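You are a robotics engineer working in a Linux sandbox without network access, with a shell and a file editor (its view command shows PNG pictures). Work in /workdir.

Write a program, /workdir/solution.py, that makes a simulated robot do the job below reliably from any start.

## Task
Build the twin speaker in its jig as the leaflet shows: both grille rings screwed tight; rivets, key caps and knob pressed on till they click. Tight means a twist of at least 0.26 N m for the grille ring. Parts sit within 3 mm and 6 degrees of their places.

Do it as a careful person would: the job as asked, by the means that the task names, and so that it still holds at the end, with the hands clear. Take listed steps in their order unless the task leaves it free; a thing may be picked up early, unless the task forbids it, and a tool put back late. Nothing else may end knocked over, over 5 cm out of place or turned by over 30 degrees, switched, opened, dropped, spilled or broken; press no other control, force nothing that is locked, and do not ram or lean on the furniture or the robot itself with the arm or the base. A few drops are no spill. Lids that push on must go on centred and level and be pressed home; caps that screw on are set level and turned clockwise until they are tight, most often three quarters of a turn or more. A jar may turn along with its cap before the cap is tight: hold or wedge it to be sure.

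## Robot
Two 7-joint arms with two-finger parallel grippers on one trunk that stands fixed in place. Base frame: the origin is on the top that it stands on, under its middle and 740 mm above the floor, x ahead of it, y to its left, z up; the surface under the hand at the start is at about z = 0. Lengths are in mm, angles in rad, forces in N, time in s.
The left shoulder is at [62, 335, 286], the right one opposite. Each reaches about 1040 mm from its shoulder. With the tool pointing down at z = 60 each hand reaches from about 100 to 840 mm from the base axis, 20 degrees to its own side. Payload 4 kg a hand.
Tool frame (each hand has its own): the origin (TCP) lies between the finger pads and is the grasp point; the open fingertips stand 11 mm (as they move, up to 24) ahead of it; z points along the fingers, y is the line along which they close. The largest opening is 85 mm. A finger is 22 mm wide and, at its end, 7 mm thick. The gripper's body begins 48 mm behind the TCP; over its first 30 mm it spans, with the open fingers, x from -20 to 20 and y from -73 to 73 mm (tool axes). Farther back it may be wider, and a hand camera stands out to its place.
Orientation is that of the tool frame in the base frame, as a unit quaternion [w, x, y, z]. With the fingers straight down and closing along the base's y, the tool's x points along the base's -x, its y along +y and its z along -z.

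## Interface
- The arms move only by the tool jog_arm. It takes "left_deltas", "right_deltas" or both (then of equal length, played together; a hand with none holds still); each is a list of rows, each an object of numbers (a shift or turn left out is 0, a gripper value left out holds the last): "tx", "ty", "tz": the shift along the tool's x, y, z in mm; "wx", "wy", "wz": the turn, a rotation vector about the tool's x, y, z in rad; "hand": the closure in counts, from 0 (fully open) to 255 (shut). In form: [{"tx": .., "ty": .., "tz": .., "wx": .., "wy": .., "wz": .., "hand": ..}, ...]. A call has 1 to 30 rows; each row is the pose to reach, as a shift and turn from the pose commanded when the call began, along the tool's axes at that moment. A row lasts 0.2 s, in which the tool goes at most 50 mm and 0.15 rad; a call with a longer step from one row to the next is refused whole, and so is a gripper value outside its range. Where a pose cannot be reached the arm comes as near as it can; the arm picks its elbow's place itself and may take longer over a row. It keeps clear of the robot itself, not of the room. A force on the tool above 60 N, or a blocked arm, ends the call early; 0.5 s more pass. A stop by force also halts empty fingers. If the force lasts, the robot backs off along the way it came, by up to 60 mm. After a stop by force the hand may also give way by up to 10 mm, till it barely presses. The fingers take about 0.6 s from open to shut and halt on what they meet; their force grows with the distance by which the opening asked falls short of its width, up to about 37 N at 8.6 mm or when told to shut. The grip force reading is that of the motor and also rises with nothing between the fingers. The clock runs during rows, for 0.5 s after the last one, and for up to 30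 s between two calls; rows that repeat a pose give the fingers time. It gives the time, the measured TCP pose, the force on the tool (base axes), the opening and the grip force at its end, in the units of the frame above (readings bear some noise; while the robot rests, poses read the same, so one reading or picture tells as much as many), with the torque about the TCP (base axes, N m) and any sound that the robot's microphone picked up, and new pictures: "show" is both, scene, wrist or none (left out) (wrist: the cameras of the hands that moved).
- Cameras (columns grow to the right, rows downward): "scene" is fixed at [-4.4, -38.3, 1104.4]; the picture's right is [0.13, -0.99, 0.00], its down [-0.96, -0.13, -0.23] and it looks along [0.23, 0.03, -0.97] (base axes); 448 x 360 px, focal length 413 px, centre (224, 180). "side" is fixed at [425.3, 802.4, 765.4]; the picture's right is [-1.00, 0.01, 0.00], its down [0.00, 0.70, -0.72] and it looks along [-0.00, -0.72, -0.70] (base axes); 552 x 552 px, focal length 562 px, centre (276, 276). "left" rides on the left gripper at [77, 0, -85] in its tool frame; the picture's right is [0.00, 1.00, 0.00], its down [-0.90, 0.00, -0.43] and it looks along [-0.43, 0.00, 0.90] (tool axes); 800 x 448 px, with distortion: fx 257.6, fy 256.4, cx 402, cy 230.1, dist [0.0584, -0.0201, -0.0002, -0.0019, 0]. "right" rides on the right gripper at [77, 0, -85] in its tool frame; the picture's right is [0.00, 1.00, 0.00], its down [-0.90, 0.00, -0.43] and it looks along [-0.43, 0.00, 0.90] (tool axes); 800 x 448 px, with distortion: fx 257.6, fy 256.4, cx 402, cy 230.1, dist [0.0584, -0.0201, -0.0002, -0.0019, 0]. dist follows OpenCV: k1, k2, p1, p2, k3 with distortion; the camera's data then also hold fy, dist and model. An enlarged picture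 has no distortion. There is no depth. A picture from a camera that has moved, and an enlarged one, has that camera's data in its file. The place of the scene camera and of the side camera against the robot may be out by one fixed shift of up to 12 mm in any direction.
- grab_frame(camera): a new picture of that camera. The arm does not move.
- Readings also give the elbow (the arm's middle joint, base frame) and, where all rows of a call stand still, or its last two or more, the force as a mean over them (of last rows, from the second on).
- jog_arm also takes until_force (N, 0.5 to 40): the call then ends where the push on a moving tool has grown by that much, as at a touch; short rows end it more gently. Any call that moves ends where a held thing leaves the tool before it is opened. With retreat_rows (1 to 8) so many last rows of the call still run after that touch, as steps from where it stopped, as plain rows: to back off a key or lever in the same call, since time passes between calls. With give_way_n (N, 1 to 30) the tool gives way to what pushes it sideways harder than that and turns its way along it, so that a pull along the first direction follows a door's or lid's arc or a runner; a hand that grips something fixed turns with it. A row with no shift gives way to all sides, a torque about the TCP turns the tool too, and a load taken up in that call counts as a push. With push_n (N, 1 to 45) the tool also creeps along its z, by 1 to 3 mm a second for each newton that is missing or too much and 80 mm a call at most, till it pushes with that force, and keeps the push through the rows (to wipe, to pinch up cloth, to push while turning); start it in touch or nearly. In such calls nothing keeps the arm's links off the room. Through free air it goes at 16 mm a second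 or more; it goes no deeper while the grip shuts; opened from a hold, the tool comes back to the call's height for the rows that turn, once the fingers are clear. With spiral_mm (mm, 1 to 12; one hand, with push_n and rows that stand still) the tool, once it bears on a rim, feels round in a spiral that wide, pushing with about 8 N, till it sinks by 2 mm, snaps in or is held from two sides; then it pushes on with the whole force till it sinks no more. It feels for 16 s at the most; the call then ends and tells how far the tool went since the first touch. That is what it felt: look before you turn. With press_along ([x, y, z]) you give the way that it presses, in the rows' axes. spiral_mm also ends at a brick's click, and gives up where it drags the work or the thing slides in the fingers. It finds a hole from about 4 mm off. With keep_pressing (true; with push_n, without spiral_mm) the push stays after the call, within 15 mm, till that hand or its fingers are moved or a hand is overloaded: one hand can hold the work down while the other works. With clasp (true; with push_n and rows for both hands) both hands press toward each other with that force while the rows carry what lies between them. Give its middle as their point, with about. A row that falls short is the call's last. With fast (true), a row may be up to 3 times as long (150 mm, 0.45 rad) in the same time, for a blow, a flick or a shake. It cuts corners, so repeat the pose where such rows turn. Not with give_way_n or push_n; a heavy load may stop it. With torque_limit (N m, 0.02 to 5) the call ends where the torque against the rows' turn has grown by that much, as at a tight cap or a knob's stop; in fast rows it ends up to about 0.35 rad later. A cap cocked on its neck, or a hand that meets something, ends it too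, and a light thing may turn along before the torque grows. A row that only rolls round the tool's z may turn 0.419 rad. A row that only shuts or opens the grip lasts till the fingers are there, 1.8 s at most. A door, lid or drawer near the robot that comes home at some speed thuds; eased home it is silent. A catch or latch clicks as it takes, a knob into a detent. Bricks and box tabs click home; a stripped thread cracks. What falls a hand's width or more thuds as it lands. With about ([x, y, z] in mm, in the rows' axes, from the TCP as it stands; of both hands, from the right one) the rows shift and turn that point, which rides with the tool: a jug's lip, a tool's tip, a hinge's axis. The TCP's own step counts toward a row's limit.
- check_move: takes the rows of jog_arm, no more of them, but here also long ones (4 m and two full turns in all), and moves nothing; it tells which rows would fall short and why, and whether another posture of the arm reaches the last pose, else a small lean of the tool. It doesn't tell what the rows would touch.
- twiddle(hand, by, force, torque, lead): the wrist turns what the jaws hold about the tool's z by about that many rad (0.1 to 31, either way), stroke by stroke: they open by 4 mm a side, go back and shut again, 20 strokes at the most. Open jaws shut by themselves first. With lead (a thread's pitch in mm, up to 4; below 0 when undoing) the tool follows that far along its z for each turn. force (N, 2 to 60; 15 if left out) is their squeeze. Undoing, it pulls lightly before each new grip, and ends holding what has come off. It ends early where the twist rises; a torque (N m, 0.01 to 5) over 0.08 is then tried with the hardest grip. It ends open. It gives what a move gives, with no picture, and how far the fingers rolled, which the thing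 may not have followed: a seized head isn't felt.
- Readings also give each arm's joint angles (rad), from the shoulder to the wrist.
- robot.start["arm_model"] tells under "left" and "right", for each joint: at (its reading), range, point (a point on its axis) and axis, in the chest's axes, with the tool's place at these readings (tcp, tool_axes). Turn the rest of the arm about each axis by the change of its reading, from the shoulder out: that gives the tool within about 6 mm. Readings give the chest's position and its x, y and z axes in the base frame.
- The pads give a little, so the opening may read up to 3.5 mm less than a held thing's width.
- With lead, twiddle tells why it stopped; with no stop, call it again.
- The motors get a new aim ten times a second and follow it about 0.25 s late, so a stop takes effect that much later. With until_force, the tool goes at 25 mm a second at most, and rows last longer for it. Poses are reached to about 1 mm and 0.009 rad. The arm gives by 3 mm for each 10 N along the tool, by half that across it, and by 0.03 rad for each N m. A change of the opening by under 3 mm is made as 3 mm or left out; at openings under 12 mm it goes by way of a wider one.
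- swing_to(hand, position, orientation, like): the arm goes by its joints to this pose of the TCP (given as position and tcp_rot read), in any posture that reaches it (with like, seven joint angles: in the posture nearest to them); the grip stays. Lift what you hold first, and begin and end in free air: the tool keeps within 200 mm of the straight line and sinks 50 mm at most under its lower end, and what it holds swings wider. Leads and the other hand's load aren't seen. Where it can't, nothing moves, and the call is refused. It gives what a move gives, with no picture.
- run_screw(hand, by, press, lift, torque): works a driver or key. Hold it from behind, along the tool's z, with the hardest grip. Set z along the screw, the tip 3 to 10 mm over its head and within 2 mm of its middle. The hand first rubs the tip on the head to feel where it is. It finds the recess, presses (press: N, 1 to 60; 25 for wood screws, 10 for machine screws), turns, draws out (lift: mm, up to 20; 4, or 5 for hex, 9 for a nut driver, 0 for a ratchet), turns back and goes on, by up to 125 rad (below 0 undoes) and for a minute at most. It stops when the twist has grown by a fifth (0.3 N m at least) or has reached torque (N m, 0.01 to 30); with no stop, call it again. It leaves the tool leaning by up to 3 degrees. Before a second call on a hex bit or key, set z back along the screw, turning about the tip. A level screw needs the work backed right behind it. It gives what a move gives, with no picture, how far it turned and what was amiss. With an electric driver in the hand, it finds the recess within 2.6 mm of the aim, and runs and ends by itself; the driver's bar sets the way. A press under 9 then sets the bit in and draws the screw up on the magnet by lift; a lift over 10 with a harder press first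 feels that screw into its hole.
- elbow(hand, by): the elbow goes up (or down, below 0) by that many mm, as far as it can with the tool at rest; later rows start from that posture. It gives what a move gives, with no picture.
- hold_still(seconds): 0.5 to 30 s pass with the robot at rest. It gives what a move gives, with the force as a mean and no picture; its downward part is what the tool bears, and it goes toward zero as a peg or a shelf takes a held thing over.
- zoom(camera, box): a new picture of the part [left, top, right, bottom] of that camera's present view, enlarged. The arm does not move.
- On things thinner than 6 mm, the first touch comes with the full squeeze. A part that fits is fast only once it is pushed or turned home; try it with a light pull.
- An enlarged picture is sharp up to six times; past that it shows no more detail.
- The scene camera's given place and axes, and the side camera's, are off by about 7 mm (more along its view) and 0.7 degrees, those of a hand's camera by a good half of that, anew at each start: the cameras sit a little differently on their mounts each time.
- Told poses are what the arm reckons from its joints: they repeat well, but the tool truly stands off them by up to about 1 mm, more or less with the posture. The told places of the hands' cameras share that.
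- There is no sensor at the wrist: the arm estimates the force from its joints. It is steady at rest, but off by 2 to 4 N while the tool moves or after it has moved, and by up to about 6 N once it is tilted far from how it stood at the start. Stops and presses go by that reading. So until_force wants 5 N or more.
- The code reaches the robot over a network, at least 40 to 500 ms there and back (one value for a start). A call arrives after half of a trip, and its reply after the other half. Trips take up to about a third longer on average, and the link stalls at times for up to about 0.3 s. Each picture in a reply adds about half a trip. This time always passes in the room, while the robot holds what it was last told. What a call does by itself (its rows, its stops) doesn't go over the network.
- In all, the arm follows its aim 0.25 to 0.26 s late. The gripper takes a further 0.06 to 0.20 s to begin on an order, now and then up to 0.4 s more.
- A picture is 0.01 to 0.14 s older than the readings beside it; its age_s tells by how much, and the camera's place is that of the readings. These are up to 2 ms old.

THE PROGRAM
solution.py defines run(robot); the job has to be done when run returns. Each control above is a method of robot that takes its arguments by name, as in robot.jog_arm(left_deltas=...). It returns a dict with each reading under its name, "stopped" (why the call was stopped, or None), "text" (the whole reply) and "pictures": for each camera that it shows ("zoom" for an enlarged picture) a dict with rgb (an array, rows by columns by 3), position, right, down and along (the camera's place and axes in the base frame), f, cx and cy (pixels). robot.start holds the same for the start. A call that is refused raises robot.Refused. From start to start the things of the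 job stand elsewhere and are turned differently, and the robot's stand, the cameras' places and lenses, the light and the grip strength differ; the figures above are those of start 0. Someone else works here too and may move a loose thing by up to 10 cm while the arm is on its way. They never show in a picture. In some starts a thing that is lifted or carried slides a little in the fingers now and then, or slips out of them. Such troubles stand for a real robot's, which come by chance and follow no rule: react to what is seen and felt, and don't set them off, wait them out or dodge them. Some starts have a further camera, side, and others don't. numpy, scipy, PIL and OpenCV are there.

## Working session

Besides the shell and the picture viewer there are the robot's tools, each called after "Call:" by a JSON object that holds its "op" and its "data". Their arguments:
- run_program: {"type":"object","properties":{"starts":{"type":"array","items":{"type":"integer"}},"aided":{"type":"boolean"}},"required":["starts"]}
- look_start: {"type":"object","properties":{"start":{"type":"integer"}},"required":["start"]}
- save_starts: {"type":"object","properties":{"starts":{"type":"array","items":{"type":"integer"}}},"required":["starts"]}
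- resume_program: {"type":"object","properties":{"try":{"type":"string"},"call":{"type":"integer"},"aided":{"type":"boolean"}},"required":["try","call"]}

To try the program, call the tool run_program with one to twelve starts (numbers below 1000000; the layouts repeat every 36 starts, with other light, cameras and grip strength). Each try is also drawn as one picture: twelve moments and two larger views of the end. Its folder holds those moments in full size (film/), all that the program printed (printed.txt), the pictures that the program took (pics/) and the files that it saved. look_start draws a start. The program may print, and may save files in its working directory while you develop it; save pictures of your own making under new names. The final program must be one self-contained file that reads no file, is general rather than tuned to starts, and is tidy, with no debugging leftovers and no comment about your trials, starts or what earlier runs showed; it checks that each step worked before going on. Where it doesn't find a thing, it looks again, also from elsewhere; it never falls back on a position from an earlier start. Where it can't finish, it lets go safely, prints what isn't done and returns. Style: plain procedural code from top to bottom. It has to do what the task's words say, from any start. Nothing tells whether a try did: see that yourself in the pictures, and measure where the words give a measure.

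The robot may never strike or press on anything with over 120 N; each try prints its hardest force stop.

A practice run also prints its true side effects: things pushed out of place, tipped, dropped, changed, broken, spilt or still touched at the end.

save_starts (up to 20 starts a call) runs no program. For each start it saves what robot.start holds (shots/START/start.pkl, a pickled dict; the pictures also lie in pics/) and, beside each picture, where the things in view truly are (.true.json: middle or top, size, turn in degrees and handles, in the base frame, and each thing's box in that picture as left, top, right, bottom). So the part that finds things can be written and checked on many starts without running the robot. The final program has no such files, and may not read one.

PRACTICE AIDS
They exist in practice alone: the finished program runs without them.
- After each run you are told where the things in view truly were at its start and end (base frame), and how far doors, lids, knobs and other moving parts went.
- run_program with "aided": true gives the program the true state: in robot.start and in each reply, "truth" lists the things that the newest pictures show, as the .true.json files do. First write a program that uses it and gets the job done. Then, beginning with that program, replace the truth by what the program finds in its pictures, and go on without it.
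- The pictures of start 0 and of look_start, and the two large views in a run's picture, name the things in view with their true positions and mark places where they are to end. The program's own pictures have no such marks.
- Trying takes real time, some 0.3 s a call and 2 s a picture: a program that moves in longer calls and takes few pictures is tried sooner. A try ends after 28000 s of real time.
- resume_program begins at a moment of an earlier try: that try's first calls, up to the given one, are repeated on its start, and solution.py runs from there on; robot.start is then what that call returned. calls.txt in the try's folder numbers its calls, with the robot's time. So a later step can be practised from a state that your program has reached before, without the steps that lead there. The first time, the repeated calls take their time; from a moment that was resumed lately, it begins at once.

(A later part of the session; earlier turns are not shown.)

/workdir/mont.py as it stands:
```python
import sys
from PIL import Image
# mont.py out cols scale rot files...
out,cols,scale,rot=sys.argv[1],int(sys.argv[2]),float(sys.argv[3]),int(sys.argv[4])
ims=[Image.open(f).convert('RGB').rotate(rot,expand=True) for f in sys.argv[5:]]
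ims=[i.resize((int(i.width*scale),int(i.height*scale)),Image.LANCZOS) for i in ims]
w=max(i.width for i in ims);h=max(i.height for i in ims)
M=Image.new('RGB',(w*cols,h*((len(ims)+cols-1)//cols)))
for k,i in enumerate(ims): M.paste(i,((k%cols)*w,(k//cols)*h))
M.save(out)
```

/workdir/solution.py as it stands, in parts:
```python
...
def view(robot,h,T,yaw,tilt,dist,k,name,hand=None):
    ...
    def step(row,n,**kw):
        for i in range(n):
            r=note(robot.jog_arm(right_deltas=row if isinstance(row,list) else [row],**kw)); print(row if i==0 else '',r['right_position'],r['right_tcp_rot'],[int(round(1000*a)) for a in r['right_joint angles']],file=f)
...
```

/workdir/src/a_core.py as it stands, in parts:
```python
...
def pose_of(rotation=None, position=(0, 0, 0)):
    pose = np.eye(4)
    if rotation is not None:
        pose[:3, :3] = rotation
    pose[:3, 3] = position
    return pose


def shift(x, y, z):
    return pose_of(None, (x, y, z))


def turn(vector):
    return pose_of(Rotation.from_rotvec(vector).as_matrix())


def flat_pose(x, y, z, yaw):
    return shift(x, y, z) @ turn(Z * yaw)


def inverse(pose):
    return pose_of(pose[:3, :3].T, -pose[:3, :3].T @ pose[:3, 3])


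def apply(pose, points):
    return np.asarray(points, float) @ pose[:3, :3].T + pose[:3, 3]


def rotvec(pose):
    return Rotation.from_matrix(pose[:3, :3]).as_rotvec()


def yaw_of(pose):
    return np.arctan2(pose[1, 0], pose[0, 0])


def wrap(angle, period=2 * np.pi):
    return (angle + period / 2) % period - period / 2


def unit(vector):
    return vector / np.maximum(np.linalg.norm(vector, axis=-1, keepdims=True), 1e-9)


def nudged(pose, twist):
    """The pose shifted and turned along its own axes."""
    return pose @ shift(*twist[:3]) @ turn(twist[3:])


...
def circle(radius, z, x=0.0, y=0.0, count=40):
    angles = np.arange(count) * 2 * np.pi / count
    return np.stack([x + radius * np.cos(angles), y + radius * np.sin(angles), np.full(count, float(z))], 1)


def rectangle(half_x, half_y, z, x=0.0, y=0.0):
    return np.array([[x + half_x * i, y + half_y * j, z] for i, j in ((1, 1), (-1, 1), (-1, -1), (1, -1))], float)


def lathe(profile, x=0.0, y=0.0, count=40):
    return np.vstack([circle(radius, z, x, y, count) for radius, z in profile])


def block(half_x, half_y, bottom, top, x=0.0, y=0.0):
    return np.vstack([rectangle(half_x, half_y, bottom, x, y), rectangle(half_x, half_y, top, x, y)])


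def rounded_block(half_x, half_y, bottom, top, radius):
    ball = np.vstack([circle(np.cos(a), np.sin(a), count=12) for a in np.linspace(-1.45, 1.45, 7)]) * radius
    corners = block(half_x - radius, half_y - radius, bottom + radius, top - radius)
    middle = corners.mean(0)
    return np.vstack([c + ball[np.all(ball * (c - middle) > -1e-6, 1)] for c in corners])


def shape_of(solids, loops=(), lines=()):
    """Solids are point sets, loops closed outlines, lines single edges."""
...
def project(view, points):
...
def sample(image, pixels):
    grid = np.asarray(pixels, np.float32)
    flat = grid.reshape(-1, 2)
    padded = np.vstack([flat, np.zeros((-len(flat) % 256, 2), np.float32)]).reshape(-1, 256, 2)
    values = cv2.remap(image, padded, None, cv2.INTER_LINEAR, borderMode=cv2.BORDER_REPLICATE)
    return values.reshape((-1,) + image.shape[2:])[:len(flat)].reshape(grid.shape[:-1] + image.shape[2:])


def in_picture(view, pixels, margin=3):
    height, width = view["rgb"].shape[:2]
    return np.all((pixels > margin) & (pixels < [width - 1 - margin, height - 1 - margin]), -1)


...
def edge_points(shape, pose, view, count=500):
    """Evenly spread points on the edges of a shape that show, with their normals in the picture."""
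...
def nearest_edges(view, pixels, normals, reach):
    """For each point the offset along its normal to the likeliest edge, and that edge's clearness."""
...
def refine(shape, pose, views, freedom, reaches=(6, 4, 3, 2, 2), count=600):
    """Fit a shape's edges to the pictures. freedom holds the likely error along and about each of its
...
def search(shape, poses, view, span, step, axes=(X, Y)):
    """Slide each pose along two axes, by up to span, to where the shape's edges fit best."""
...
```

View /workdir/v/a.png

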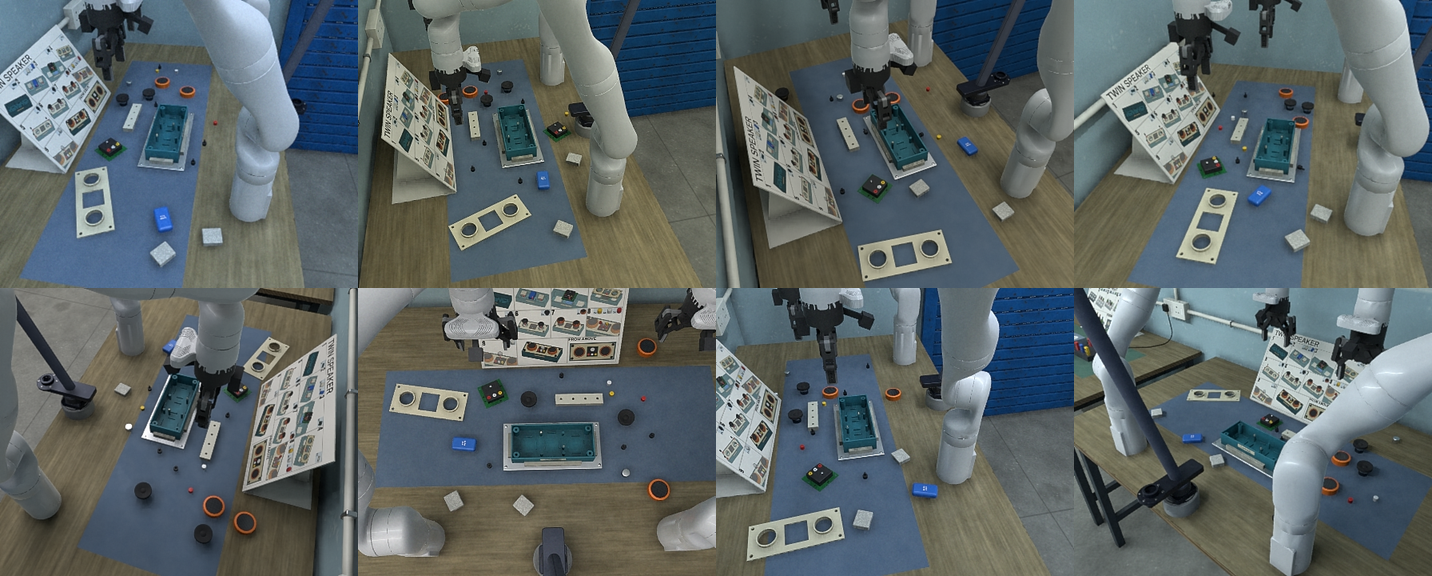

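```bash
cd /workdir && cat >> src/a_core.py <<'EOF'
EOF
cat > src/b_parts.py <<'EOF'


# ---------------------------------------------------------------- the kit
# Each part's frame lies under its middle, with x away from the robot once it is built in.

CORNERS = [(36, 101), (-36, 101), (-36, -101), (36, -101)]
POSTS = [(30, 31), (30, -31), (-30, 31), (-30, -31), (-12, -31)]
PINS = [(30, 31), (-12, -31)]
COLLARS = [(0, 68), (0, -68)]
STEMS = {"red key cap": (-16, 18), "white key cap": (-16, 0), "yellow key cap": (-16, -18)}
SHAFT = (12, 0)
WALLS = [(1.8, 114.7, s * 47.9, 0) for s in (1, -1)] + [(49.7, 1.8, 0, s * 112.9) for s in (1, -1)]
RIBS = ([(11.9, 1.1, 0, s * y) for s in (1, -1) for y in (90.5, 45.3, 21.7)]
        + [(1.1, 11.9, s * x, y) for s in (1, -1) for x, y in ((36.5, 0), (25.3, 68), (25.3, -68))])

SHAPES = {
    "housing": shape_of(
        [block(a, b, 6, 53.3, x, y) for a, b, x, y in WALLS] + [block(a, b, 12, 15, x, y) for a, b, x, y in RIBS]
        + [lathe([(8.6, 12), (8.6, 47.9)], *at, 32) for at in CORNERS]
        + [lathe([(3.9, 12), (3.9, 35)], *at, 24) for at in POSTS]
        + [lathe([(2.05, 35), (2.05, 40.7), (1.05, 42.2)], *at, 16) for at in PINS],
        [circle(radius, 47.9, *at) for at in CORNERS for radius in (8.6, 3.3)]
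        + [circle(3.9, 35, *at, 24) for at in POSTS] + [rectangle(46.1, 111.1, 12)]),
    "felt pad": shape_of([rounded_block(23, 20, 0, 15.9, 3)]),
    "battery pack": shape_of([rounded_block(34, 19, 0, 19.1, 7)]),
    "amplifier board": shape_of(
        [block(37, 37, 0, 1.6), rounded_block(26.9, 26, -0.4, 20.9, 2),
         lathe([(3.05, 20.9), (3.05, 27.4), (1.75, 28.9)], *SHAFT, 16)]
        + [lathe([(2.15, 20.9), (2.15, 25.8), (1.15, 27)], *at, 16) for at in STEMS.values()],
        [rectangle(37, 37, 1.6), circle(1.75, 28.9, *SHAFT, 16)] + [circle(2.8, 1.6, *at, 20) for at in PINS]
        + [circle(5.1, 21, *at, 24) for at in STEMS.values()]),
    "front panel": shape_of(
        [block(45.4, 41.4, 0, 4, 0, s * 69) for s in (1, -1)] + [block(8.4, 28, 0, 4, s * 37, 0) for s in (1, -1)]
        + [lathe([(24.5, 4), (24.5, 13)], *at) for at in COLLARS],
        [rectangle(45.4, 110.4, 4), rectangle(28.5, 27.5, 4)] + [circle(3.95, 4, *at, 24) for at in CORNERS]
        + [circle(radius, 13, *at) for at in COLLARS for radius in (24.5, 21)]),
    "push rivet": shape_of([lathe([(6, 0), (7, 1), (7, 10.6)]), lathe([(3, 10.6), (3, 21.3), (1.7, 22.8)])],
                           [circle(7, 10.6), circle(6.5, 0.3)]),
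    "speaker driver": shape_of([lathe([(15.2, 0), (15.2, 12.4)]), lathe([(14.7, 12.4), (19, 23.5)]),
                                lathe([(24, 23.5), (24, 32.2)])], [circle(24, 32.2)]),
    "grille ring": shape_of([lathe([(29, 0), (29, 17.9), (26, 19.6)])], [circle(29, 17.9), circle(24, 19.6)]),
    "knob": shape_of([lathe([(10.95, 0), (10.95, 15.3), (10.5, 16.35), (9.45, 16.8)])], [circle(10.5, 16.35)]),
    "rack": shape_of([block(16, 70, 0, 15.5)],
                     [rectangle(16, 70, 15.5)] + [circle(3.6, 15.5, 0, y, 20) for y in (-54, -18, 18, 54)]),
    **dict.fromkeys(STEMS, shape_of([lathe([(6.65, 0), (6.65, 10.2), (6.2, 11.25), (5.15, 11.7)])],
                                    [circle(6.2, 11.25)])),
}
EOF
cat > src/c_motion.py <<'EOF'


# ---------------------------------------------------------------- the robot

HANDS = ("left", "right")
SIDE = {"left": 1, "right": -1}
DOWN = turn(Y * np.pi)
MOUNT = pose_of(Rotation.from_matrix([[0, -0.9015, -0.4328], [1, 0, 0], [0, -0.4328, 0.9015]]).as_matrix(), (77, 0, -85))

cell = {}


def other(hand):
    return HANDS[hand == "left"]


def read(hand, name):
    return cell["reading"][f"{hand}_{name}"]


def tool(hand):
    w, x, y, z = read(hand, "tcp_rot")
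    return pose_of(Rotation.from_quat([x, y, z, w]).as_matrix(), read(hand, "position"))


def shoulder(hand):
    return np.array(cell["robot"].start["arm_model"][hand]["point"][0]) * [1, 1, 0] + cell["reading"]["chest position"]


def tip_of(width):
    """How far the fingertips stand ahead of the TCP at this opening."""
    return np.sqrt(57.5 ** 2 - (width / 2 - 5.7) ** 2) - 33.1


def counts_of(width):
    return float(np.clip(np.interp(width, [0, 6, 12.1, 18.2, 34.9, 52.3, 85.2], [255, 240, 220, 200, 150, 100, 0]), 0, 255))


def pointing_down(point, yaw, lean=0.0):
    return flat_pose(*point, yaw) @ turn(Y * lean) @ DOWN


def split(hand, pose):
    """A tool pose as its bearing from the arm's base, its lean, and its roll from the middle of the wrist's range."""
    axis = np.cross(-Z, pose[:3, 2])
    lean = unit(axis) * np.arctan2(np.linalg.norm(axis), -pose[2, 2])
    wrist = apply(pose, -312 * Z) - shoulder(hand)
    bearing = wrap(np.arctan2(wrist[1], wrist[0]) - 0.3 * SIDE[hand]) + 0.3 * SIDE[hand]
    return bearing, lean, wrap(yaw_of(turn(-lean) @ pose @ DOWN) - bearing - np.pi)


def path_between(hand, start, end):
    """Poses in steps that one row can make, rolling the way that the wrist has room for."""
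    (bearing, lean, roll), (new_bearing, new_lean, new_roll) = split(hand, start), split(hand, end)
    yaw, swing = bearing + roll + np.pi, new_bearing + new_roll - bearing - roll
    distance = np.linalg.norm(end[:3, 3] - start[:3, 3])
    count = int(max(distance / 45, (abs(swing) + np.linalg.norm(new_lean - lean)) / 0.14)) + 1
    return [shift(*(start[:3, 3] * (1 - s) + end[:3, 3] * s)) @ turn(lean * (1 - s) + new_lean * s)
            @ turn(Z * (yaw + swing * s)) @ DOWN for s in np.arange(1, count + 1) / count]


def rows_of(start, poses):
    steps = [inverse(start) @ pose for pose in poses]
    return [dict(zip(("tx", "ty", "tz", "wx", "wy", "wz"), map(float, np.r_[step[:3, 3], rotvec(step)]))) for step in steps]


def play(hand, poses, width=None, **options):
    """Run poses as rows. Rows count from the pose last commanded, which isn't told: it is reckoned
    from the rows, and held to the mean of the readings."""
    while poses:
        batch, poses = poses[:20], poses[20:]
        rows = rows_of(cell["aim"][hand], batch)
        if width is not None:
            rows = [dict(row, hand=counts_of(width)) for row in rows]
        reading = cell["reading"] = cell["robot"].jog_arm(**{hand + "_deltas": rows}, **options)
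        error = inverse(batch[-1]) @ tool(hand)
        error = np.r_[error[:3, 3], rotvec(error)]
        if reading["stopped"] or "push_n" in options or np.linalg.norm(error * [1, 1, 1, 120, 120, 120]) > 2.5:
            cell["aim"][hand], cell["samples"][hand] = tool(hand), 0
        else:
            cell["samples"][hand] += 1
            cell["aim"][hand] = nudged(batch[-1], error / min(cell["samples"][hand], 6))
        if reading["stopped"]:
            break
    return cell["reading"]


def move(hand, pose, width=None, **options):
    return play(hand, path_between(hand, cell["aim"][hand], pose), width, **options)


def set_fingers(hand, width):
    play(hand, [cell["aim"][hand]], width)
    return read(hand, "width")


# ---------------------------------------------------------------- the hand cameras

def finger_shape(width):
    """The finger pads as the hand's camera sees them."""
    tip, angles = tip_of(width), np.linspace(0, np.pi / 2, 6)
    corner = np.stack([6.8 + 4.2 * np.cos(angles), tip - 6 + 6 * np.sin(angles)], 1)
    outline = np.vstack([[[11, tip - 37.4]], corner, (corner * [-1, 1])[::-1], [[-11, tip - 37.4]]])
    solids, lines = [], []
    for side in (1, -1):
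        inner, seam, outer = (np.insert(outline, 1, side * (width / 2 + depth), 1) for depth in (0, 1.44, 6.53))
        solids.append(np.vstack([inner, outer]))
        lines += [seam[:7], outer[:7], np.array([seam[0], outer[0]])]
    return shape_of(solids, (), lines)


def gripper_solids(width):
    """Pads, finger bones and links, palm, wrist and cameras, in the tool's frame."""
    tip, gap = tip_of(width), width / 2
    solids = [block(20, 73, -95, -62), block(20, 30, -78, -48), lathe([(46, -300), (46, -78)], count=12),
              block(32, 46, -125, -75, 70), block(22, 30, -135, -85, -42), block(30, 48, -190, -140, 65)]
    for side in (1, -1):
        solids += [block(11, 3.5, tip - 38, tip, 0, side * (gap + 3.5)),
                   np.vstack([rectangle(8, 1.5, tip - 3, 0, side * (gap + 7)), rectangle(8, 5, tip - 38, 0, side * (gap + 10))]),
                   np.vstack([rectangle(14, 8, tip - 37, 0, side * (gap + 8)), rectangle(20, 16, tip - 48, 0, side * (gap + 16)),
                              rectangle(20, 36, -62, 0, side * 36)])]
    return solids


def view_from(hand, picture, pose=None):
    pose = tool(hand) if pose is None else pose
    return {"hand": hand, "tool": pose, "pose": pose @ cell["mount"][hand], "rgb": picture.get("rgb"), "f": picture["f"],
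            "fy": picture.get("fy", picture["f"]), "cx": picture["cx"], "cy": picture["cy"], "dist": picture.get("dist"),
            "covers": [(shape_of(gripper_solids(read(hand, "width"))[-6:] + [block(20, 30, -78, -48)]), pose)]}


def enlarge(hand, middle, power):
    half = np.array([400, 224]) / np.clip(power, 1, 6)
    middle = np.clip(middle, half, [800, 448] - half)
    box = [float(v) for v in np.r_[middle - half, middle + half]]
    return view_from(hand, cell["robot"].zoom(camera=hand, box=box)["pictures"]["zoom"])


def look(hand, points, margin):
    """An enlarged picture that holds these points, with a margin in mm round them."""
    lens = view_from(hand, cell["robot"].start["pictures"][hand])
    pixels = project(lens, (np.reshape(points, (-1, 1, 3)) + margin * np.array([X, -X, Y, -Y]) @ lens["pose"][:3, :3].T).reshape(-1, 3))
    low, high = np.clip(pixels.min(0), 0, [800, 448]), np.clip(pixels.max(0), 0, [800, 448])
    return enlarge(hand, (low + high) / 2, np.min([800, 448] / np.maximum(high - low, 1)))


def looking_at(point, distance, yaw, lean=0.0):
    """The tool pose whose camera sees the point straight along the tool's z."""
    return pointing_down(point, yaw, lean) @ shift(-77, 0, 85 - distance)


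def begin(robot):
    cell.clear()
    cell.update(robot=robot, reading=robot.start, mount=dict.fromkeys(HANDS, MOUNT), samples=dict.fromkeys(HANDS, 1))
    cell["aim"] = {hand: tool(hand) for hand in HANDS}
EOF
cat > dbg.py <<'EOF'


import pickle, time
LOG = open('log.txt', 'w', buffering=1)
np.set_printoptions(precision=2, suppress=True, linewidth=170)
def log(*a): print(f"[{cell['reading']['clock']:.0f}]", *a, file=LOG)
def keep(name, view):
    pickle.dump({k: v for k, v in view.items() if k in ('hand','tool','pose','rgb','f','fy','cx','cy','dist')} | {'reading': {k: v for k, v in cell['reading'].items() if k != 'pictures'}}, open(name + '.pkl', 'wb'))
    cv2.imwrite(name + '.png', view['rgb'][..., ::-1])
def brief(h):
    r = cell['reading']
    log(h, r[h+'_position'], 'F', r[h+'_contact_force'], 'T', r[h+'_torque'], 'w', r[h+'_width'], r[h+'_finger_force'], 'stop', r['stopped'], 'q', r[h+'_joint angles'], 'el', r[h+'_elbow'])
EOF
cat > x1.py <<'EOF'
def park(h):
    move(h, pointing_down((230, 700*SIDE[h], 300), np.pi + SIDE[h]*1.1)); brief(h)
def run(robot):
    begin(robot)
    for h in HANDS:
        move(h, pointing_down((450, 350*SIDE[h], 345), np.pi)); brief(h)
    park('right')
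    for h in HANDS:
        for i,(x,y) in enumerate([(600,330),(330,330),(330,40),(600,40)]):
            move(h, looking_at((x, y*SIDE[h], 0), 430, np.pi)); brief(h)
            keep(f's_{h}{i}', enlarge(h, (400, 140), 1.6))
        park(h)
EOF
cat src/[abc]*.py dbg.py x1.py > solution.py && python3 -c "exec(open('solution.py').read())"
```

```text
(no output)
```

Call:
{"op": "run_program", "data": {"starts": [0,1,2,3,4,5]}}

```text
start 0: the program ran to its end; ended at 49 s after 23 calls; force stops 0; side effects: none; picture: runs/010_start0/film.png
truly, at the start (base frame, mm): battery pack middle [297.0, 313.0, 10.0], turned -171.0 degrees; felt pad middle [266.0, 193.0, 8.0], turned -100.0 degrees; felt pad middle [294.0, 420.0, 8.0], turned -179.0 degrees; amplifier board middle [450.0, 133.0, 15.0], turned -14.0 degrees; front panel middle [546.0, 370.0, 7.0], turned 32.0 degrees; speaker driver middle [417.0, -44.0, 17.0], turned -75.0 degrees; speaker driver middle [500.0, -112.0, 17.0], turned -98.0 degrees; grille ring middle [557.0, -287.0, 10.0], turned -39.0 degrees; grille ring middle [406.0, -303.0, 10.0], turned -127.0 degrees; push rivet middle [390.0, -213.0, 12.0], turned -45.0 degrees; push rivet middle [516.0, -182.0, 12.0], turned -54.0 degrees; push rivet middle [567.0, -392.0, 12.0], turned -92.0 degrees; push rivet middle [199.0, -321.0, 12.0], turned 57.0 degrees; red key cap middle [479.0, -234.0, 6.0], turned -27.0 degrees; white key cap middle [503.0, 59.0, 6.0], turned 39.0 degrees; yellow key cap middle [244.0, -188.0, 6.0], turned -67.0 degrees
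truly, at the end (base frame, mm): battery pack middle [297.0, 313.0, 10.0], turned -171.0 degrees; felt pad middle [266.0, 193.0, 8.0], turned -100.0 degrees; felt pad middle [294.0, 420.0, 8.0], turned -179.0 degrees; amplifier board middle [450.0, 133.0, 15.0], turned -14.0 degrees; front panel middle [546.0, 370.0, 7.0], turned 32.0 degrees; speaker driver middle [417.0, -44.0, 17.0], turned -75.0 degrees; speaker driver middle [500.0, -112.0, 17.0], turned -98.0 degrees; grille ring middle [557.0, -287.0, 10.0], turned -39.0 degrees; grille ring middle [406.0, -303.0, 10.0], turned -127.0 degrees; push rivet middle [390.0, -213.0, 12.0], turned -45.0 degrees; push rivet middle [516.0, -182.0, 12.0], turned -54.0 degrees; push rivet middle [567.0, -392.0, 12.0], turned -92.0 degrees; push rivet middle [199.0, -321.0, 12.0], turned 57.0 degrees; red key cap middle [479.0, -234.0, 6.0], turned -27.0 degrees; white key cap middle [503.0, 59.0, 6.0], turned 39.0 degrees; yellow key cap middle [244.0, -188.0, 6.0], turned -67.0 degrees

start 1: the program ran to its end; ended at 42 s after 23 calls; force stops 1, the hardest at 62 N; side effects: none; picture: runs/010_start1/film.png
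truly, at the start (base frame, mm): battery pack middle [270.0, 404.0, 10.0], turned 23.0 degrees; felt pad middle [145.0, 435.0, 8.0], turned -80.0 degrees; felt pad middle [254.0, 495.0, 8.0], turned -42.0 degrees; amplifier board middle [481.0, 166.0, 15.0], turned -123.0 degrees; front panel middle [469.0, 361.0, 7.0], turned 113.0 degrees; speaker driver middle [420.0, -124.0, 17.0], turned 132.0 degrees; speaker driver middle [508.0, -77.0, 17.0], turned 157.0 degrees; grille ring middle [281.0, -173.0, 10.0], turned 26.0 degrees; grille ring middle [388.0, -228.0, 10.0], turned 34.0 degrees; push rivet middle [191.0, 106.0, 12.0], turned -42.0 degrees; push rivet middle [218.0, 194.0, 12.0], turned -22.0 degrees; push rivet middle [424.0, -354.0, 12.0], turned 85.0 degrees; push rivet middle [385.0, -79.0, 12.0], turned -98.0 degrees; red key cap middle [163.0, -3.0, 6.0], turned 44.0 degrees; white key cap middle [348.0, -330.0, 6.0], turned -121.0 degrees; yellow key cap middle [428.0, -321.0, 6.0], turned 122.0 degrees
truly, at the end (base frame, mm): battery pack middle [270.0, 404.0, 10.0], turned 23.0 degrees; felt pad middle [145.0, 435.0, 8.0], turned -80.0 degrees; felt pad middle [254.0, 495.0, 8.0], turned -42.0 degrees; amplifier board middle [481.0, 166.0, 15.0], turned -123.0 degrees; front panel middle [469.0, 361.0, 7.0], turned 113.0 degrees; speaker driver middle [420.0, -124.0, 17.0], turned 132.0 degrees; speaker driver middle [508.0, -77.0, 17.0], turned 157.0 degrees; grille ring middle [281.0, -173.0, 10.0], turned 26.0 degrees; grille ring middle [388.0, -228.0, 10.0], turned 34.0 degrees; push rivet middle [191.0, 106.0, 12.0], turned -42.0 degrees; push rivet middle [218.0, 194.0, 12.0], turned -22.0 degrees; push rivet middle [424.0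, -354.0, 12.0], turned 85.0 degrees; push rivet middle [385.0, -79.0, 12.0], turned -98.0 degrees; red key cap middle [163.0, -3.0, 6.0], turned 44.0 degrees; white key cap middle [348.0, -330.0, 6.0], turned -121.0 degrees; yellow key cap middle [428.0, -321.0, 6.0], turned 122.0 degrees

start 2: the program ran to its end; ended at 46 s after 23 calls; force stops 1, the hardest at 64 N; side effects: none; picture: runs/010_start2/film.png
truly, at the start (base frame, mm): battery pack middle [169.0, 267.0, 10.0], turned 33.0 degrees; felt pad middle [286.0, 300.0, 8.0], turned -167.0 degrees; felt pad middle [149.0, 463.0, 8.0], turned 31.0 degrees; amplifier board middle [454.0, 260.0, 15.0], turned -68.0 degrees; front panel middle [393.0, 467.0, 7.0], turned -62.0 degrees; speaker driver middle [418.0, -176.0, 17.0], turned 138.0 degrees; speaker driver middle [535.0, -287.0, 17.0], turned 147.0 degrees; grille ring middle [195.0, -154.0, 10.0], turned 141.0 degrees; grille ring middle [238.0, -280.0, 10.0], turned 176.0 degrees; push rivet middle [439.0, -87.0, 12.0], turned 34.0 degrees; push rivet middle [474.0, -202.0, 12.0], turned 154.0 degrees; push rivet middle [316.0, -166.0, 12.0], turned -68.0 degrees; push rivet middle [454.0, -286.0, 12.0], turned 173.0 degrees; red key cap middle [525.0, 51.0, 6.0], turned -159.0 degrees; white key cap middle [396.0, 40.0, 6.0], turned -142.0 degrees; yellow key cap middle [364.0, -100.0, 6.0], turned -99.0 degrees
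truly, at the end (base frame, mm): battery pack middle [169.0, 267.0, 10.0], turned 33.0 degrees; felt pad middle [286.0, 300.0, 8.0], turned -167.0 degrees; felt pad middle [149.0, 463.0, 8.0], turned 31.0 degrees; amplifier board middle [454.0, 260.0, 15.0], turned -68.0 degrees; front panel middle [393.0, 467.0, 7.0], turned -62.0 degrees; speaker driver middle [418.0, -176.0, 17.0], turned 138.0 degrees; speaker driver middle [535.0, -287.0, 17.0], turned 147.0 degrees; grille ring middle [195.0, -154.0, 10.0], turned 141.0 degrees; grille ring middle [238.0, -280.0, 10.0], turned 176.0 degrees; push rivet middle [439.0, -87.0, 12.0], turned 34.0 degrees; push rivet middle [474.0, -202.0, 12.0], turned 154.0 degrees; push rivet middle [316.0, -166.0, 12.0], turned -68.0 degrees; push rivet middle [454.0, -286.0, 12.0], turned 173.0 degrees; red key cap middle [525.0, 51.0, 6.0], turned -159.0 degrees; white key cap middle [396.0, 40.0, 6.0], turned -142.0 degrees; yellow key cap middle [364.0, -100.0, 6.0], turned -99.0 degrees

start 3: the program ran to its end; ended at 55 s after 23 calls; force stops 0; side effects: none; picture: runs/010_start3/film.png
truly, at the start (base frame, mm): battery pack middle [212.0, 211.0, 10.0], turned -7.0 degrees; felt pad middle [194.0, 397.0, 8.0], turned 53.0 degrees; felt pad middle [93.0, 142.0, 8.0], turned -121.0 degrees; amplifier board middle [114.0, -7.0, 15.0], turned -153.0 degrees; front panel middle [391.0, 324.0, 7.0], turned -160.0 degrees; speaker driver middle [340.0, -215.0, 17.0], turned 157.0 degrees; speaker driver middle [250.0, -287.0, 17.0], turned 155.0 degrees; grille ring middle [497.0, -276.0, 10.0], turned -129.0 degrees; grille ring middle [398.0, -298.0, 10.0], turned 73.0 degrees; push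 rivet middle [282.0, 197.0, 12.0], turned 45.0 degrees; push rivet middle [423.0, 116.0, 12.0], turned -9.0 degrees; push rivet middle [204.0, -196.0, 12.0], turned -61.0 degrees; push rivet middle [374.0, 4.0, 12.0], turned -68.0 degrees; red key cap middle [337.0, -288.0, 6.0], turned 63.0 degrees; white key cap middle [326.0, -357.0, 6.0], turned 30.0 degrees; yellow key cap middle [57.0, -91.0, 6.0], turned -34.0 degrees
truly, at the end (base frame, mm): battery pack middle [212.0, 211.0, 10.0], turned -7.0 degrees; felt pad middle [194.0, 397.0, 8.0], turned 53.0 degrees; felt pad middle [93.0, 142.0, 8.0], turned -121.0 degrees; amplifier board middle [114.0, -7.0, 15.0], turned -153.0 degrees; front panel middle [391.0, 324.0, 7.0], turned -160.0 degrees; speaker driver middle [340.0, -215.0, 17.0], turned 157.0 degrees; speaker driver middle [250.0, -287.0, 17.0], turned 155.0 degrees; grille ring middle [497.0, -276.0, 10.0], turned -129.0 degrees; grille ring middle [398.0, -298.0, 10.0], turned 73.0 degrees; push rivet middle [282.0, 197.0, 12.0], turned 45.0 degrees; push rivet middle [423.0, 116.0, 12.0], turned -9.0 degrees; push rivet middle [204.0, -196.0, 12.0], turned -61.0 degrees; push rivet middle [374.0, 4.0, 12.0], turned -68.0 degrees; red key cap middle [337.0, -288.0, 6.0], turned 63.0 degrees; white key cap middle [326.0, -357.0, 6.0], turned 30.0 degrees; yellow key cap middle [57.0, -91.0, 6.0], turned -34.0 degrees

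start 4: the program ran to its end; ended at 47 s after 23 calls; force stops 0; side effects: none; picture: runs/010_start4/film.png
truly, at the start (base frame, mm): battery pack middle [120.0, 154.0, 10.0], turned 6.0 degrees; felt pad middle [327.0, 236.0, 8.0], turned -76.0 degrees; felt pad middle [151.0, 392.0, 8.0], turned -81.0 degrees; amplifier board middle [441.0, 181.0, 15.0], turned -147.0 degrees; front panel middle [445.0, 396.0, 7.0], turned -11.0 degrees; speaker driver middle [343.0, -284.0, 17.0], turned -62.0 degrees; speaker driver middle [607.0, -310.0, 17.0], turned 155.0 degrees; grille ring middle [254.0, -143.0, 10.0], turned 11.0 degrees; grille ring middle [368.0, -152.0, 10.0], turned 39.0 degrees; push rivet middle [532.0, 159.0, 12.0], turned 57.0 degrees; push rivet middle [235.0, 53.0, 10.0], turned -158.0 degrees; push rivet middle [393.0, -37.0, 7.0], turned 2.0 degrees; push rivet middle [451.0, -232.0, 12.0], turned 156.0 degrees; red key cap middle [109.0, -146.0, 6.0], turned -21.0 degrees; white key cap middle [368.0, -350.0, 6.0], turned -116.0 degrees; yellow key cap middle [183.0, 82.0, 6.0], turned 55.0 degrees
truly, at the end (base frame, mm): battery pack middle [120.0, 154.0, 10.0], turned 6.0 degrees; felt pad middle [327.0, 236.0, 8.0], turned -76.0 degrees; felt pad middle [151.0, 392.0, 8.0], turned -81.0 degrees; amplifier board middle [441.0, 181.0, 15.0], turned -147.0 degrees; front panel middle [445.0, 396.0, 7.0], turned -11.0 degrees; speaker driver middle [343.0, -284.0, 17.0], turned -62.0 degrees; speaker driver middle [607.0, -310.0, 17.0], turned 155.0 degrees; grille ring middle [254.0, -143.0, 10.0], turned 11.0 degrees; grille ring middle [368.0, -152.0, 10.0], turned 39.0 degrees; push rivet middle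 [532.0, 159.0, 12.0], turned 57.0 degrees; push rivet middle [235.0, 53.0, 10.0], turned -158.0 degrees; push rivet middle [393.0, -37.0, 7.0], turned 2.0 degrees; push rivet middle [451.0, -232.0, 12.0], turned 156.0 degrees; red key cap middle [109.0, -146.0, 6.0], turned -21.0 degrees; white key cap middle [368.0, -350.0, 6.0], turned -116.0 degrees; yellow key cap middle [183.0, 82.0, 6.0], turned 55.0 degrees

start 5: the program ran to its end; ended at 44 s after 23 calls; force stops 1, the hardest at 62 N; side effects: none; picture: runs/010_start5/film.png
truly, at the start (base frame, mm): battery pack middle [225.0, 318.0, 10.0], turned 19.0 degrees; felt pad middle [386.0, 409.0, 8.0], turned 128.0 degrees; felt pad middle [342.0, 539.0, 8.0], turned 147.0 degrees; amplifier board middle [431.0, 201.0, 15.0], turned -106.0 degrees; front panel middle [493.0, 473.0, 7.0], turned 91.0 degrees; speaker driver middle [97.0, -86.0, 17.0], turned 115.0 degrees; speaker driver middle [362.0, -196.0, 17.0], turned -69.0 degrees; grille ring middle [479.0, -152.0, 10.0], turned 88.0 degrees; grille ring middle [444.0, -282.0, 10.0], turned 24.0 degrees; push rivet middle [252.0, -74.0, 12.0], turned 11.0 degrees; push rivet middle [531.0, 52.0, 12.0], turned 55.0 degrees; push rivet middle [495.0, 98.0, 12.0], turned 133.0 degrees; push rivet middle [223.0, -40.0, 12.0], turned 6.0 degrees; white key cap middle [364.0, -405.0, 6.0], turned 171.0 degrees; yellow key cap middle [588.0, -247.0, 6.0], turned 46.0 degrees; volume knob middle [407.0, -128.0, 9.0], turned -108.0 degrees
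truly, at the end (base frame, mm): battery pack middle [225.0, 318.0, 10.0], turned 19.0 degrees; felt pad middle [386.0, 409.0, 8.0], turned 128.0 degrees; felt pad middle [342.0, 539.0, 8.0], turned 147.0 degrees; amplifier board middle [431.0, 201.0, 15.0], turned -106.0 degrees; front panel middle [493.0, 473.0, 7.0], turned 91.0 degrees; speaker driver middle [97.0, -86.0, 17.0], turned 115.0 degrees; speaker driver middle [362.0, -196.0, 17.0], turned -69.0 degrees; grille ring middle [479.0, -152.0, 10.0], turned 88.0 degrees; grille ring middle [444.0, -282.0, 10.0], turned 24.0 degrees; push rivet middle [252.0, -74.0, 12.0], turned 11.0 degrees; push rivet middle [531.0, 52.0, 12.0], turned 55.0 degrees; push rivet middle [495.0, 98.0, 12.0], turned 133.0 degrees; push rivet middle [223.0, -40.0, 12.0], turned 6.0 degrees; white key cap middle [364.0, -405.0, 6.0], turned 171.0 degrees; yellow key cap middle [588.0, -247.0, 6.0], turned 46.0 degrees; volume knob middle [407.0, -128.0, 9.0], turned -108.0 degrees
```

```bash
cd /workdir && ls runs && cat runs/*_start2/log.txt
```

```text
003_start5
004_start0
005_start0
006_start0
007_start0
008_start0
009_start1
010_start0
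010_start1
010_start2
010_start3
010_start4
010_start5
[6] left [450.1, 350.3, 345.0] F [-0.7, -1.8, -0.5] T [0.26, -0.02, 0.09] w 85.1 0.2 stop None q [-0.066, 0.192, -0.016, 1.52, 0.005, 1.431, 0.051] el [139.9, 340.9, 699.0]
[12] right [450.0, -350.0, 345.1] F [-1.4, 1.0, 1.7] T [-0.1, -0.03, -0.05] w 85.1 0.1 stop None q [-0.571, 0.25, -0.67, 1.506, 0.154, 1.44, -0.105] el [140.9, -390.0, 694.9]
[15] right [252.1, -673.9, 299.9] F [0.8, 2.1, 1.8] T [-0.29, 0.04, -0.04] w 85.1 0.0 stop stopped in row 10 (right hand): the force on the tool passed its limit at 64 N (the readings are from after the stop); the commanded pose is now the measured one q [-1.189, 0.175, -0.213, 1.7, 0.115, 1.197, -0.019] el [82.0, -399.0, 700.0]
[16] left [523.6, 328.7, 344.6] F [-0.5, -0.3, -0.6] T [0.09, 0.17, 0.08] w 85.1 0.1 stop None q [-0.014, 0.37, -0.024, 1.278, 0.014, 1.499, -0.007] el [212.0, 337.0, 677.8]
[18] left [252.4, 330.3, 344.5] F [0.5, -0.5, -0.4] T [-0.02, 0.1, 0.07] w 85.1 0.1 stop None q [-0.045, -0.288, -0.028, 1.97, -0.003, 1.459, 0.023] el [-60.0, 330.1, 688.9]
[22] left [252.9, 42.3, 345.0] F [-0.1, -1.1, 0.3] T [0.02, -0.02, 0.17] w 85.1 0.0 stop None q [0.326, 0.141, -0.747, 1.625, 0.096, 1.417, -1.08] el [113.9, 319.0, 702.9]
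[25] left [522.2, 39.4, 345.5] F [-0.4, -0.5, -1.4] T [0.03, 0.16, 0.16] w 85.1 0.0 stop None q [0.305, 0.646, -0.592, 0.915, 0.344, 1.662, -0.761] el [301.0, 260.9, 624.0]
[30] left [231.1, 699.3, 299.9] F [-0.8, -0.9, -0.2] T [0.08, -0.11, -0.02] w 85.1 0.0 stop None q [-1.072, 0.248, 0.086, 1.593, -0.017, 1.3, 0.061] el [105.1, 423.9, 693.9]
[33] right [525.3, -335.8, 354.0] F [-0.6, -0.1, 0.8] T [0.05, -0.03, -0.01] w 85.1 0.1 stop None q [-0.41, 0.431, -0.628, 1.241, 0.229, 1.536, -0.194] el [215.0, -405.0, 670.0]
[37] right [253.0, -329.0, 345.6] F [-1.9, 0.5, 1.3] T [-0.05, -0.3, 0.02] w 85.1 0.0 stop None q [-0.733, -0.326, -0.461, 1.953, -0.147, 1.489, 0.304] el [-47.1, -242.0, 683.2]
[39] right [251.6, -39.9, 343.8] F [-0.2, 0.2, 0.8] T [0.0, -0.11, -0.05] w 85.1 0.2 stop None q [-1.107, -0.457, -1.511, 1.616, -0.452, 1.56, -0.387] el [-35.9, -164.0, 660.0]
[41] right [522.7, -39.9, 344.6] F [-0.8, 0.8, 2.3] T [-0.18, -0.1, 0.03] w 85.1 0.1 stop None q [-2.187, -0.775, -1.953, 0.897, -0.731, 1.82, -0.106] el [221.0, -78.1, 582.0]
[46] right [268.9, -613.4, 304.3] F [-1.3, 1.0, 1.3] T [-0.13, -0.2, -0.07] w 85.1 0.1 stop None q [-3.065, -0.531, -1.51, 1.712, -0.536, 1.484, 0.667] el [277.0, -301.9, 646.1]
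```

```bash
cd /workdir && grep -h "stopped in" runs/010_*/log.txt | cut -c1-170; python3 mont.py v/a.png 2 0.9 180 runs/010_start2/s_right[01].png runs/010_start2/s_left[01].png runs/010_start0/s_right[01].png; ls runs/010_start2/film
```

```text
[14] right [251.0, -675.2, 299.2] F [1.0, 0.2, 1.7] T [-0.05, -0.07, 0.03] w 85.2 0.1 stop stopped in row 10 (right hand): the force on the tool passed its limit at 62 N 
[15] right [252.1, -673.9, 299.9] F [0.8, 2.1, 1.8] T [-0.29, 0.04, -0.04] w 85.1 0.0 stop stopped in row 10 (right hand): the force on the tool passed its limit at 64 N 
[14] right [247.3, -676.9, 297.8] F [-1.1, 0.6, 0.9] T [0.15, -0.2, -0.01] w 85.3 0.0 stop stopped in row 10 (right hand): the force on the tool passed its limit at 62 N 
00_0s.png
01_6s.png
02_6s.png
03_12s.png
04_19s.png
05_25s.png
06_25s.png
07_30s.png
08_37s.png
09_42s.png
10_42s.png
11_46s.png
```

View /workdir/v/a.png

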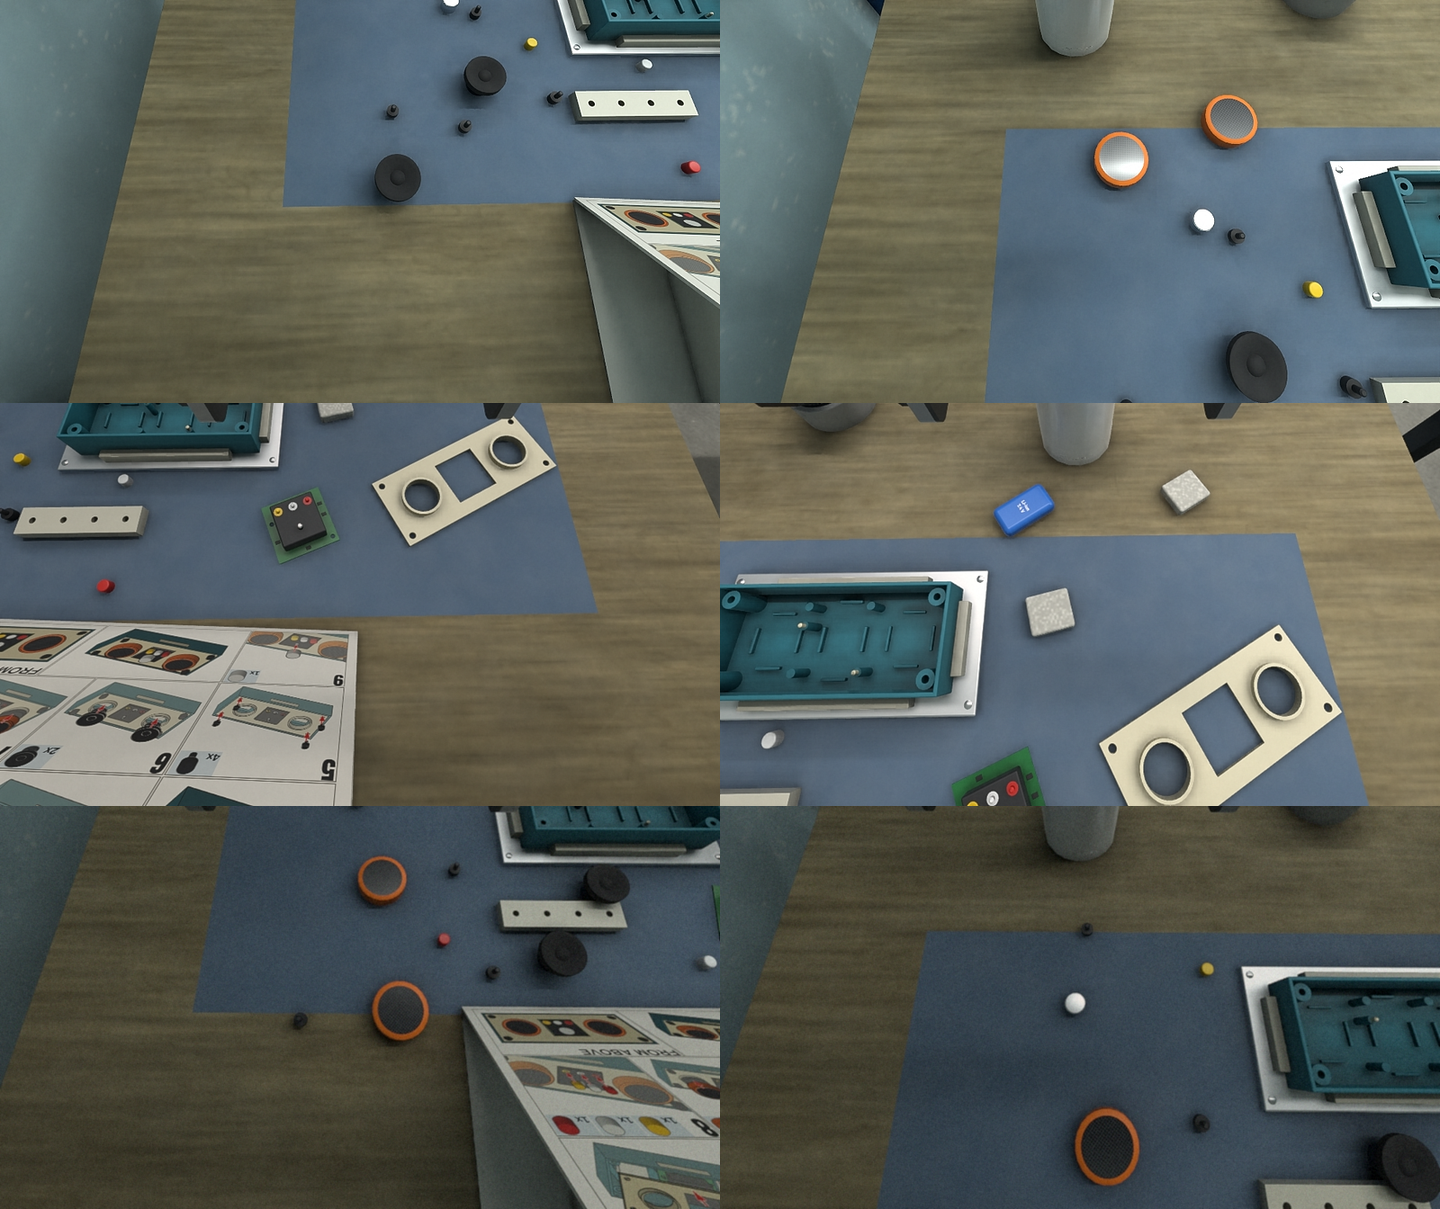

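View /workdir/runs/010_start2/film.png

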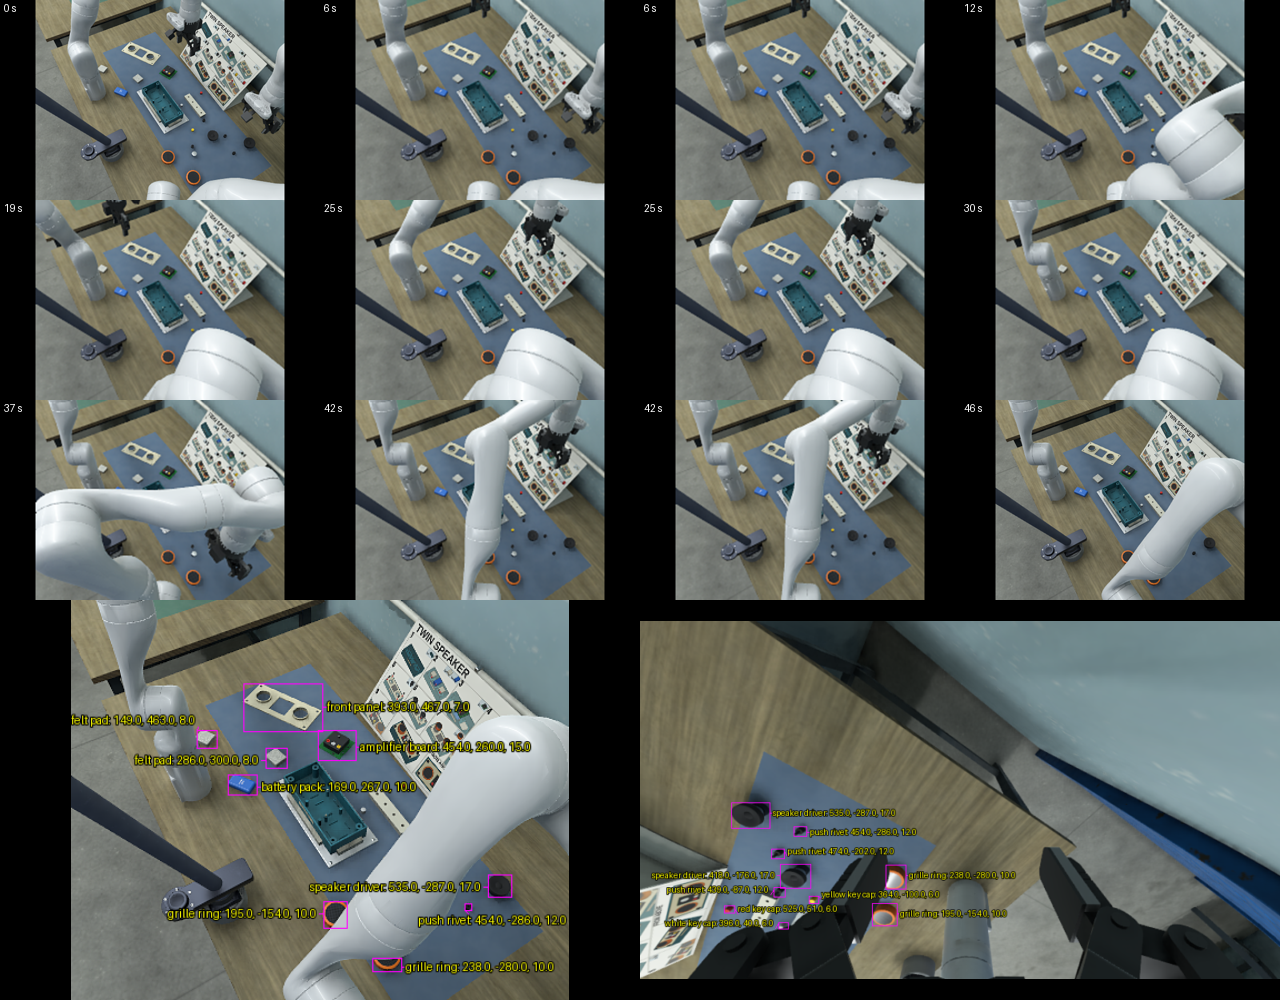

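```bash
cd /workdir
cat > dev2.py <<'EOF'
import pickle,glob,sys,time,json
for f in sorted(glob.glob('src/*.py')): exec(compile(open(f).read(),f,'exec'))
np.set_printoptions(precision=2,suppress=True,linewidth=170)
def load(f):
    v=pickle.load(open(f,'rb'))
    w=v['reading'][v['hand']+'_width']
    v['covers']=[(shape_of(gripper_solids(w)[-6:]+[block(20,30,-78,-48)]),v['tool'])]
    return v
def draw(view,items,gain=1.0):
    im=np.clip(view['rgb']*float(gain),0,255).astype(np.uint8).copy()
    for shape,pose in items:
        P,N,_=edge_points(shape,pose,view,900)
        if len(P)==0: continue
        uv=project(view,apply(pose,P)); gap,cl=nearest_edges(view,uv,N,2)
        for (u,v),g,c in zip(uv,gap,cl):
            im[int(round(v)),int(round(u))]=(0,255,0) if abs(g)<2 and c>.15 else (255,0,0)
    return im
def montage(ims,cols=2,out='v/a.png',scale=1):
    h=max(i.shape[0] for i in ims); w=max(i.shape[1] for i in ims)
    M=np.zeros((h*((len(ims)+cols-1)//cols),w*cols,3),np.uint8)
    for k,i in enumerate(ims): M[(k//cols)*h:(k//cols)*h+i.shape[0],(k%cols)*w:(k%cols)*w+i.shape[1]]=i
    if scale!=1: M=cv2.resize(M,None,fx=scale,fy=scale,interpolation=cv2.INTER_AREA)
    cv2.imwrite(out,M[...,::-1])
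def truth(s):
    seen={}
    for f in glob.glob(f'shots/{s%36}/pics/*.true.json'):
        for t in json.load(open(f))['things']: seen[(t['name'],tuple(t['centre']))]=t
    return list(seen.values())
EOF
cat > t4.py <<'EOF'
from dev2 import *
ims=[]
for s in (0,2,3,4):
    vs=[load(f) for f in sorted(glob.glob(f'runs/010_start{s}/s_*.pkl'))]
    v=vs[2]
    c=v['rgb'].astype(float)+5
    teal=((c[...,1]>1.35*c[...,0])&(c[...,1]>0.82*c[...,2])).astype(np.uint8)
    g=np.stack(np.meshgrid(np.arange(100,500,2.),np.arange(-300,400,2.),[40.],indexing='ij'),-1)[:,:,0]
    m=cv2.blur(sample(teal.astype(np.float32),project(v,g)),(115,50)); i,j=np.unravel_index(m.argmax(),m.shape)
    H=search(SHAPES['housing'],[flat_pose(*g[i,j,:2],0,0)],v,30,2.); H,q=refine(SHAPES['housing'],H,[v],[3,3,0,0,0,.02])
    print(s,H[:3,3],yaw_of(H),q)
    g=np.stack(np.meshgrid(np.arange(600,-450,-2.),np.arange(900,-1000,-2.),[0.],indexing='ij'),-1)[:,:,0]
    P=apply(H,g); best=np.full(g.shape[:2],1e9); im=np.zeros(g.shape,np.uint8)
    for v in vs:
        uv=project(v,P); d=np.linalg.norm(P-v['pose'][:3,3],axis=-1); ok=in_picture(v,uv)&(d<best)
        im[ok]=sample(v['rgb'],uv)[ok]; best[ok]=d[ok]
    im=np.clip(im*1.4,0,255).astype(np.uint8)
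    im[::50,::5]=255; im[::5,::50]=255
    ims.append(im)
montage(ims,2,scale=1)
EOF
python3 t4.py
```

```text
0 [312.42 -17.35   0.  ] -0.004612294934267507 0.6336996336996337
2 [309.61  91.56   0.  ] 0.005626514418785405 0.7655677655677655
3 [258.35  -9.83   0.  ] -0.003814529726595949 0.6936416184971098
4 [307.29  44.66   0.  ] -0.003122290397634152 0.8972477064220183
```

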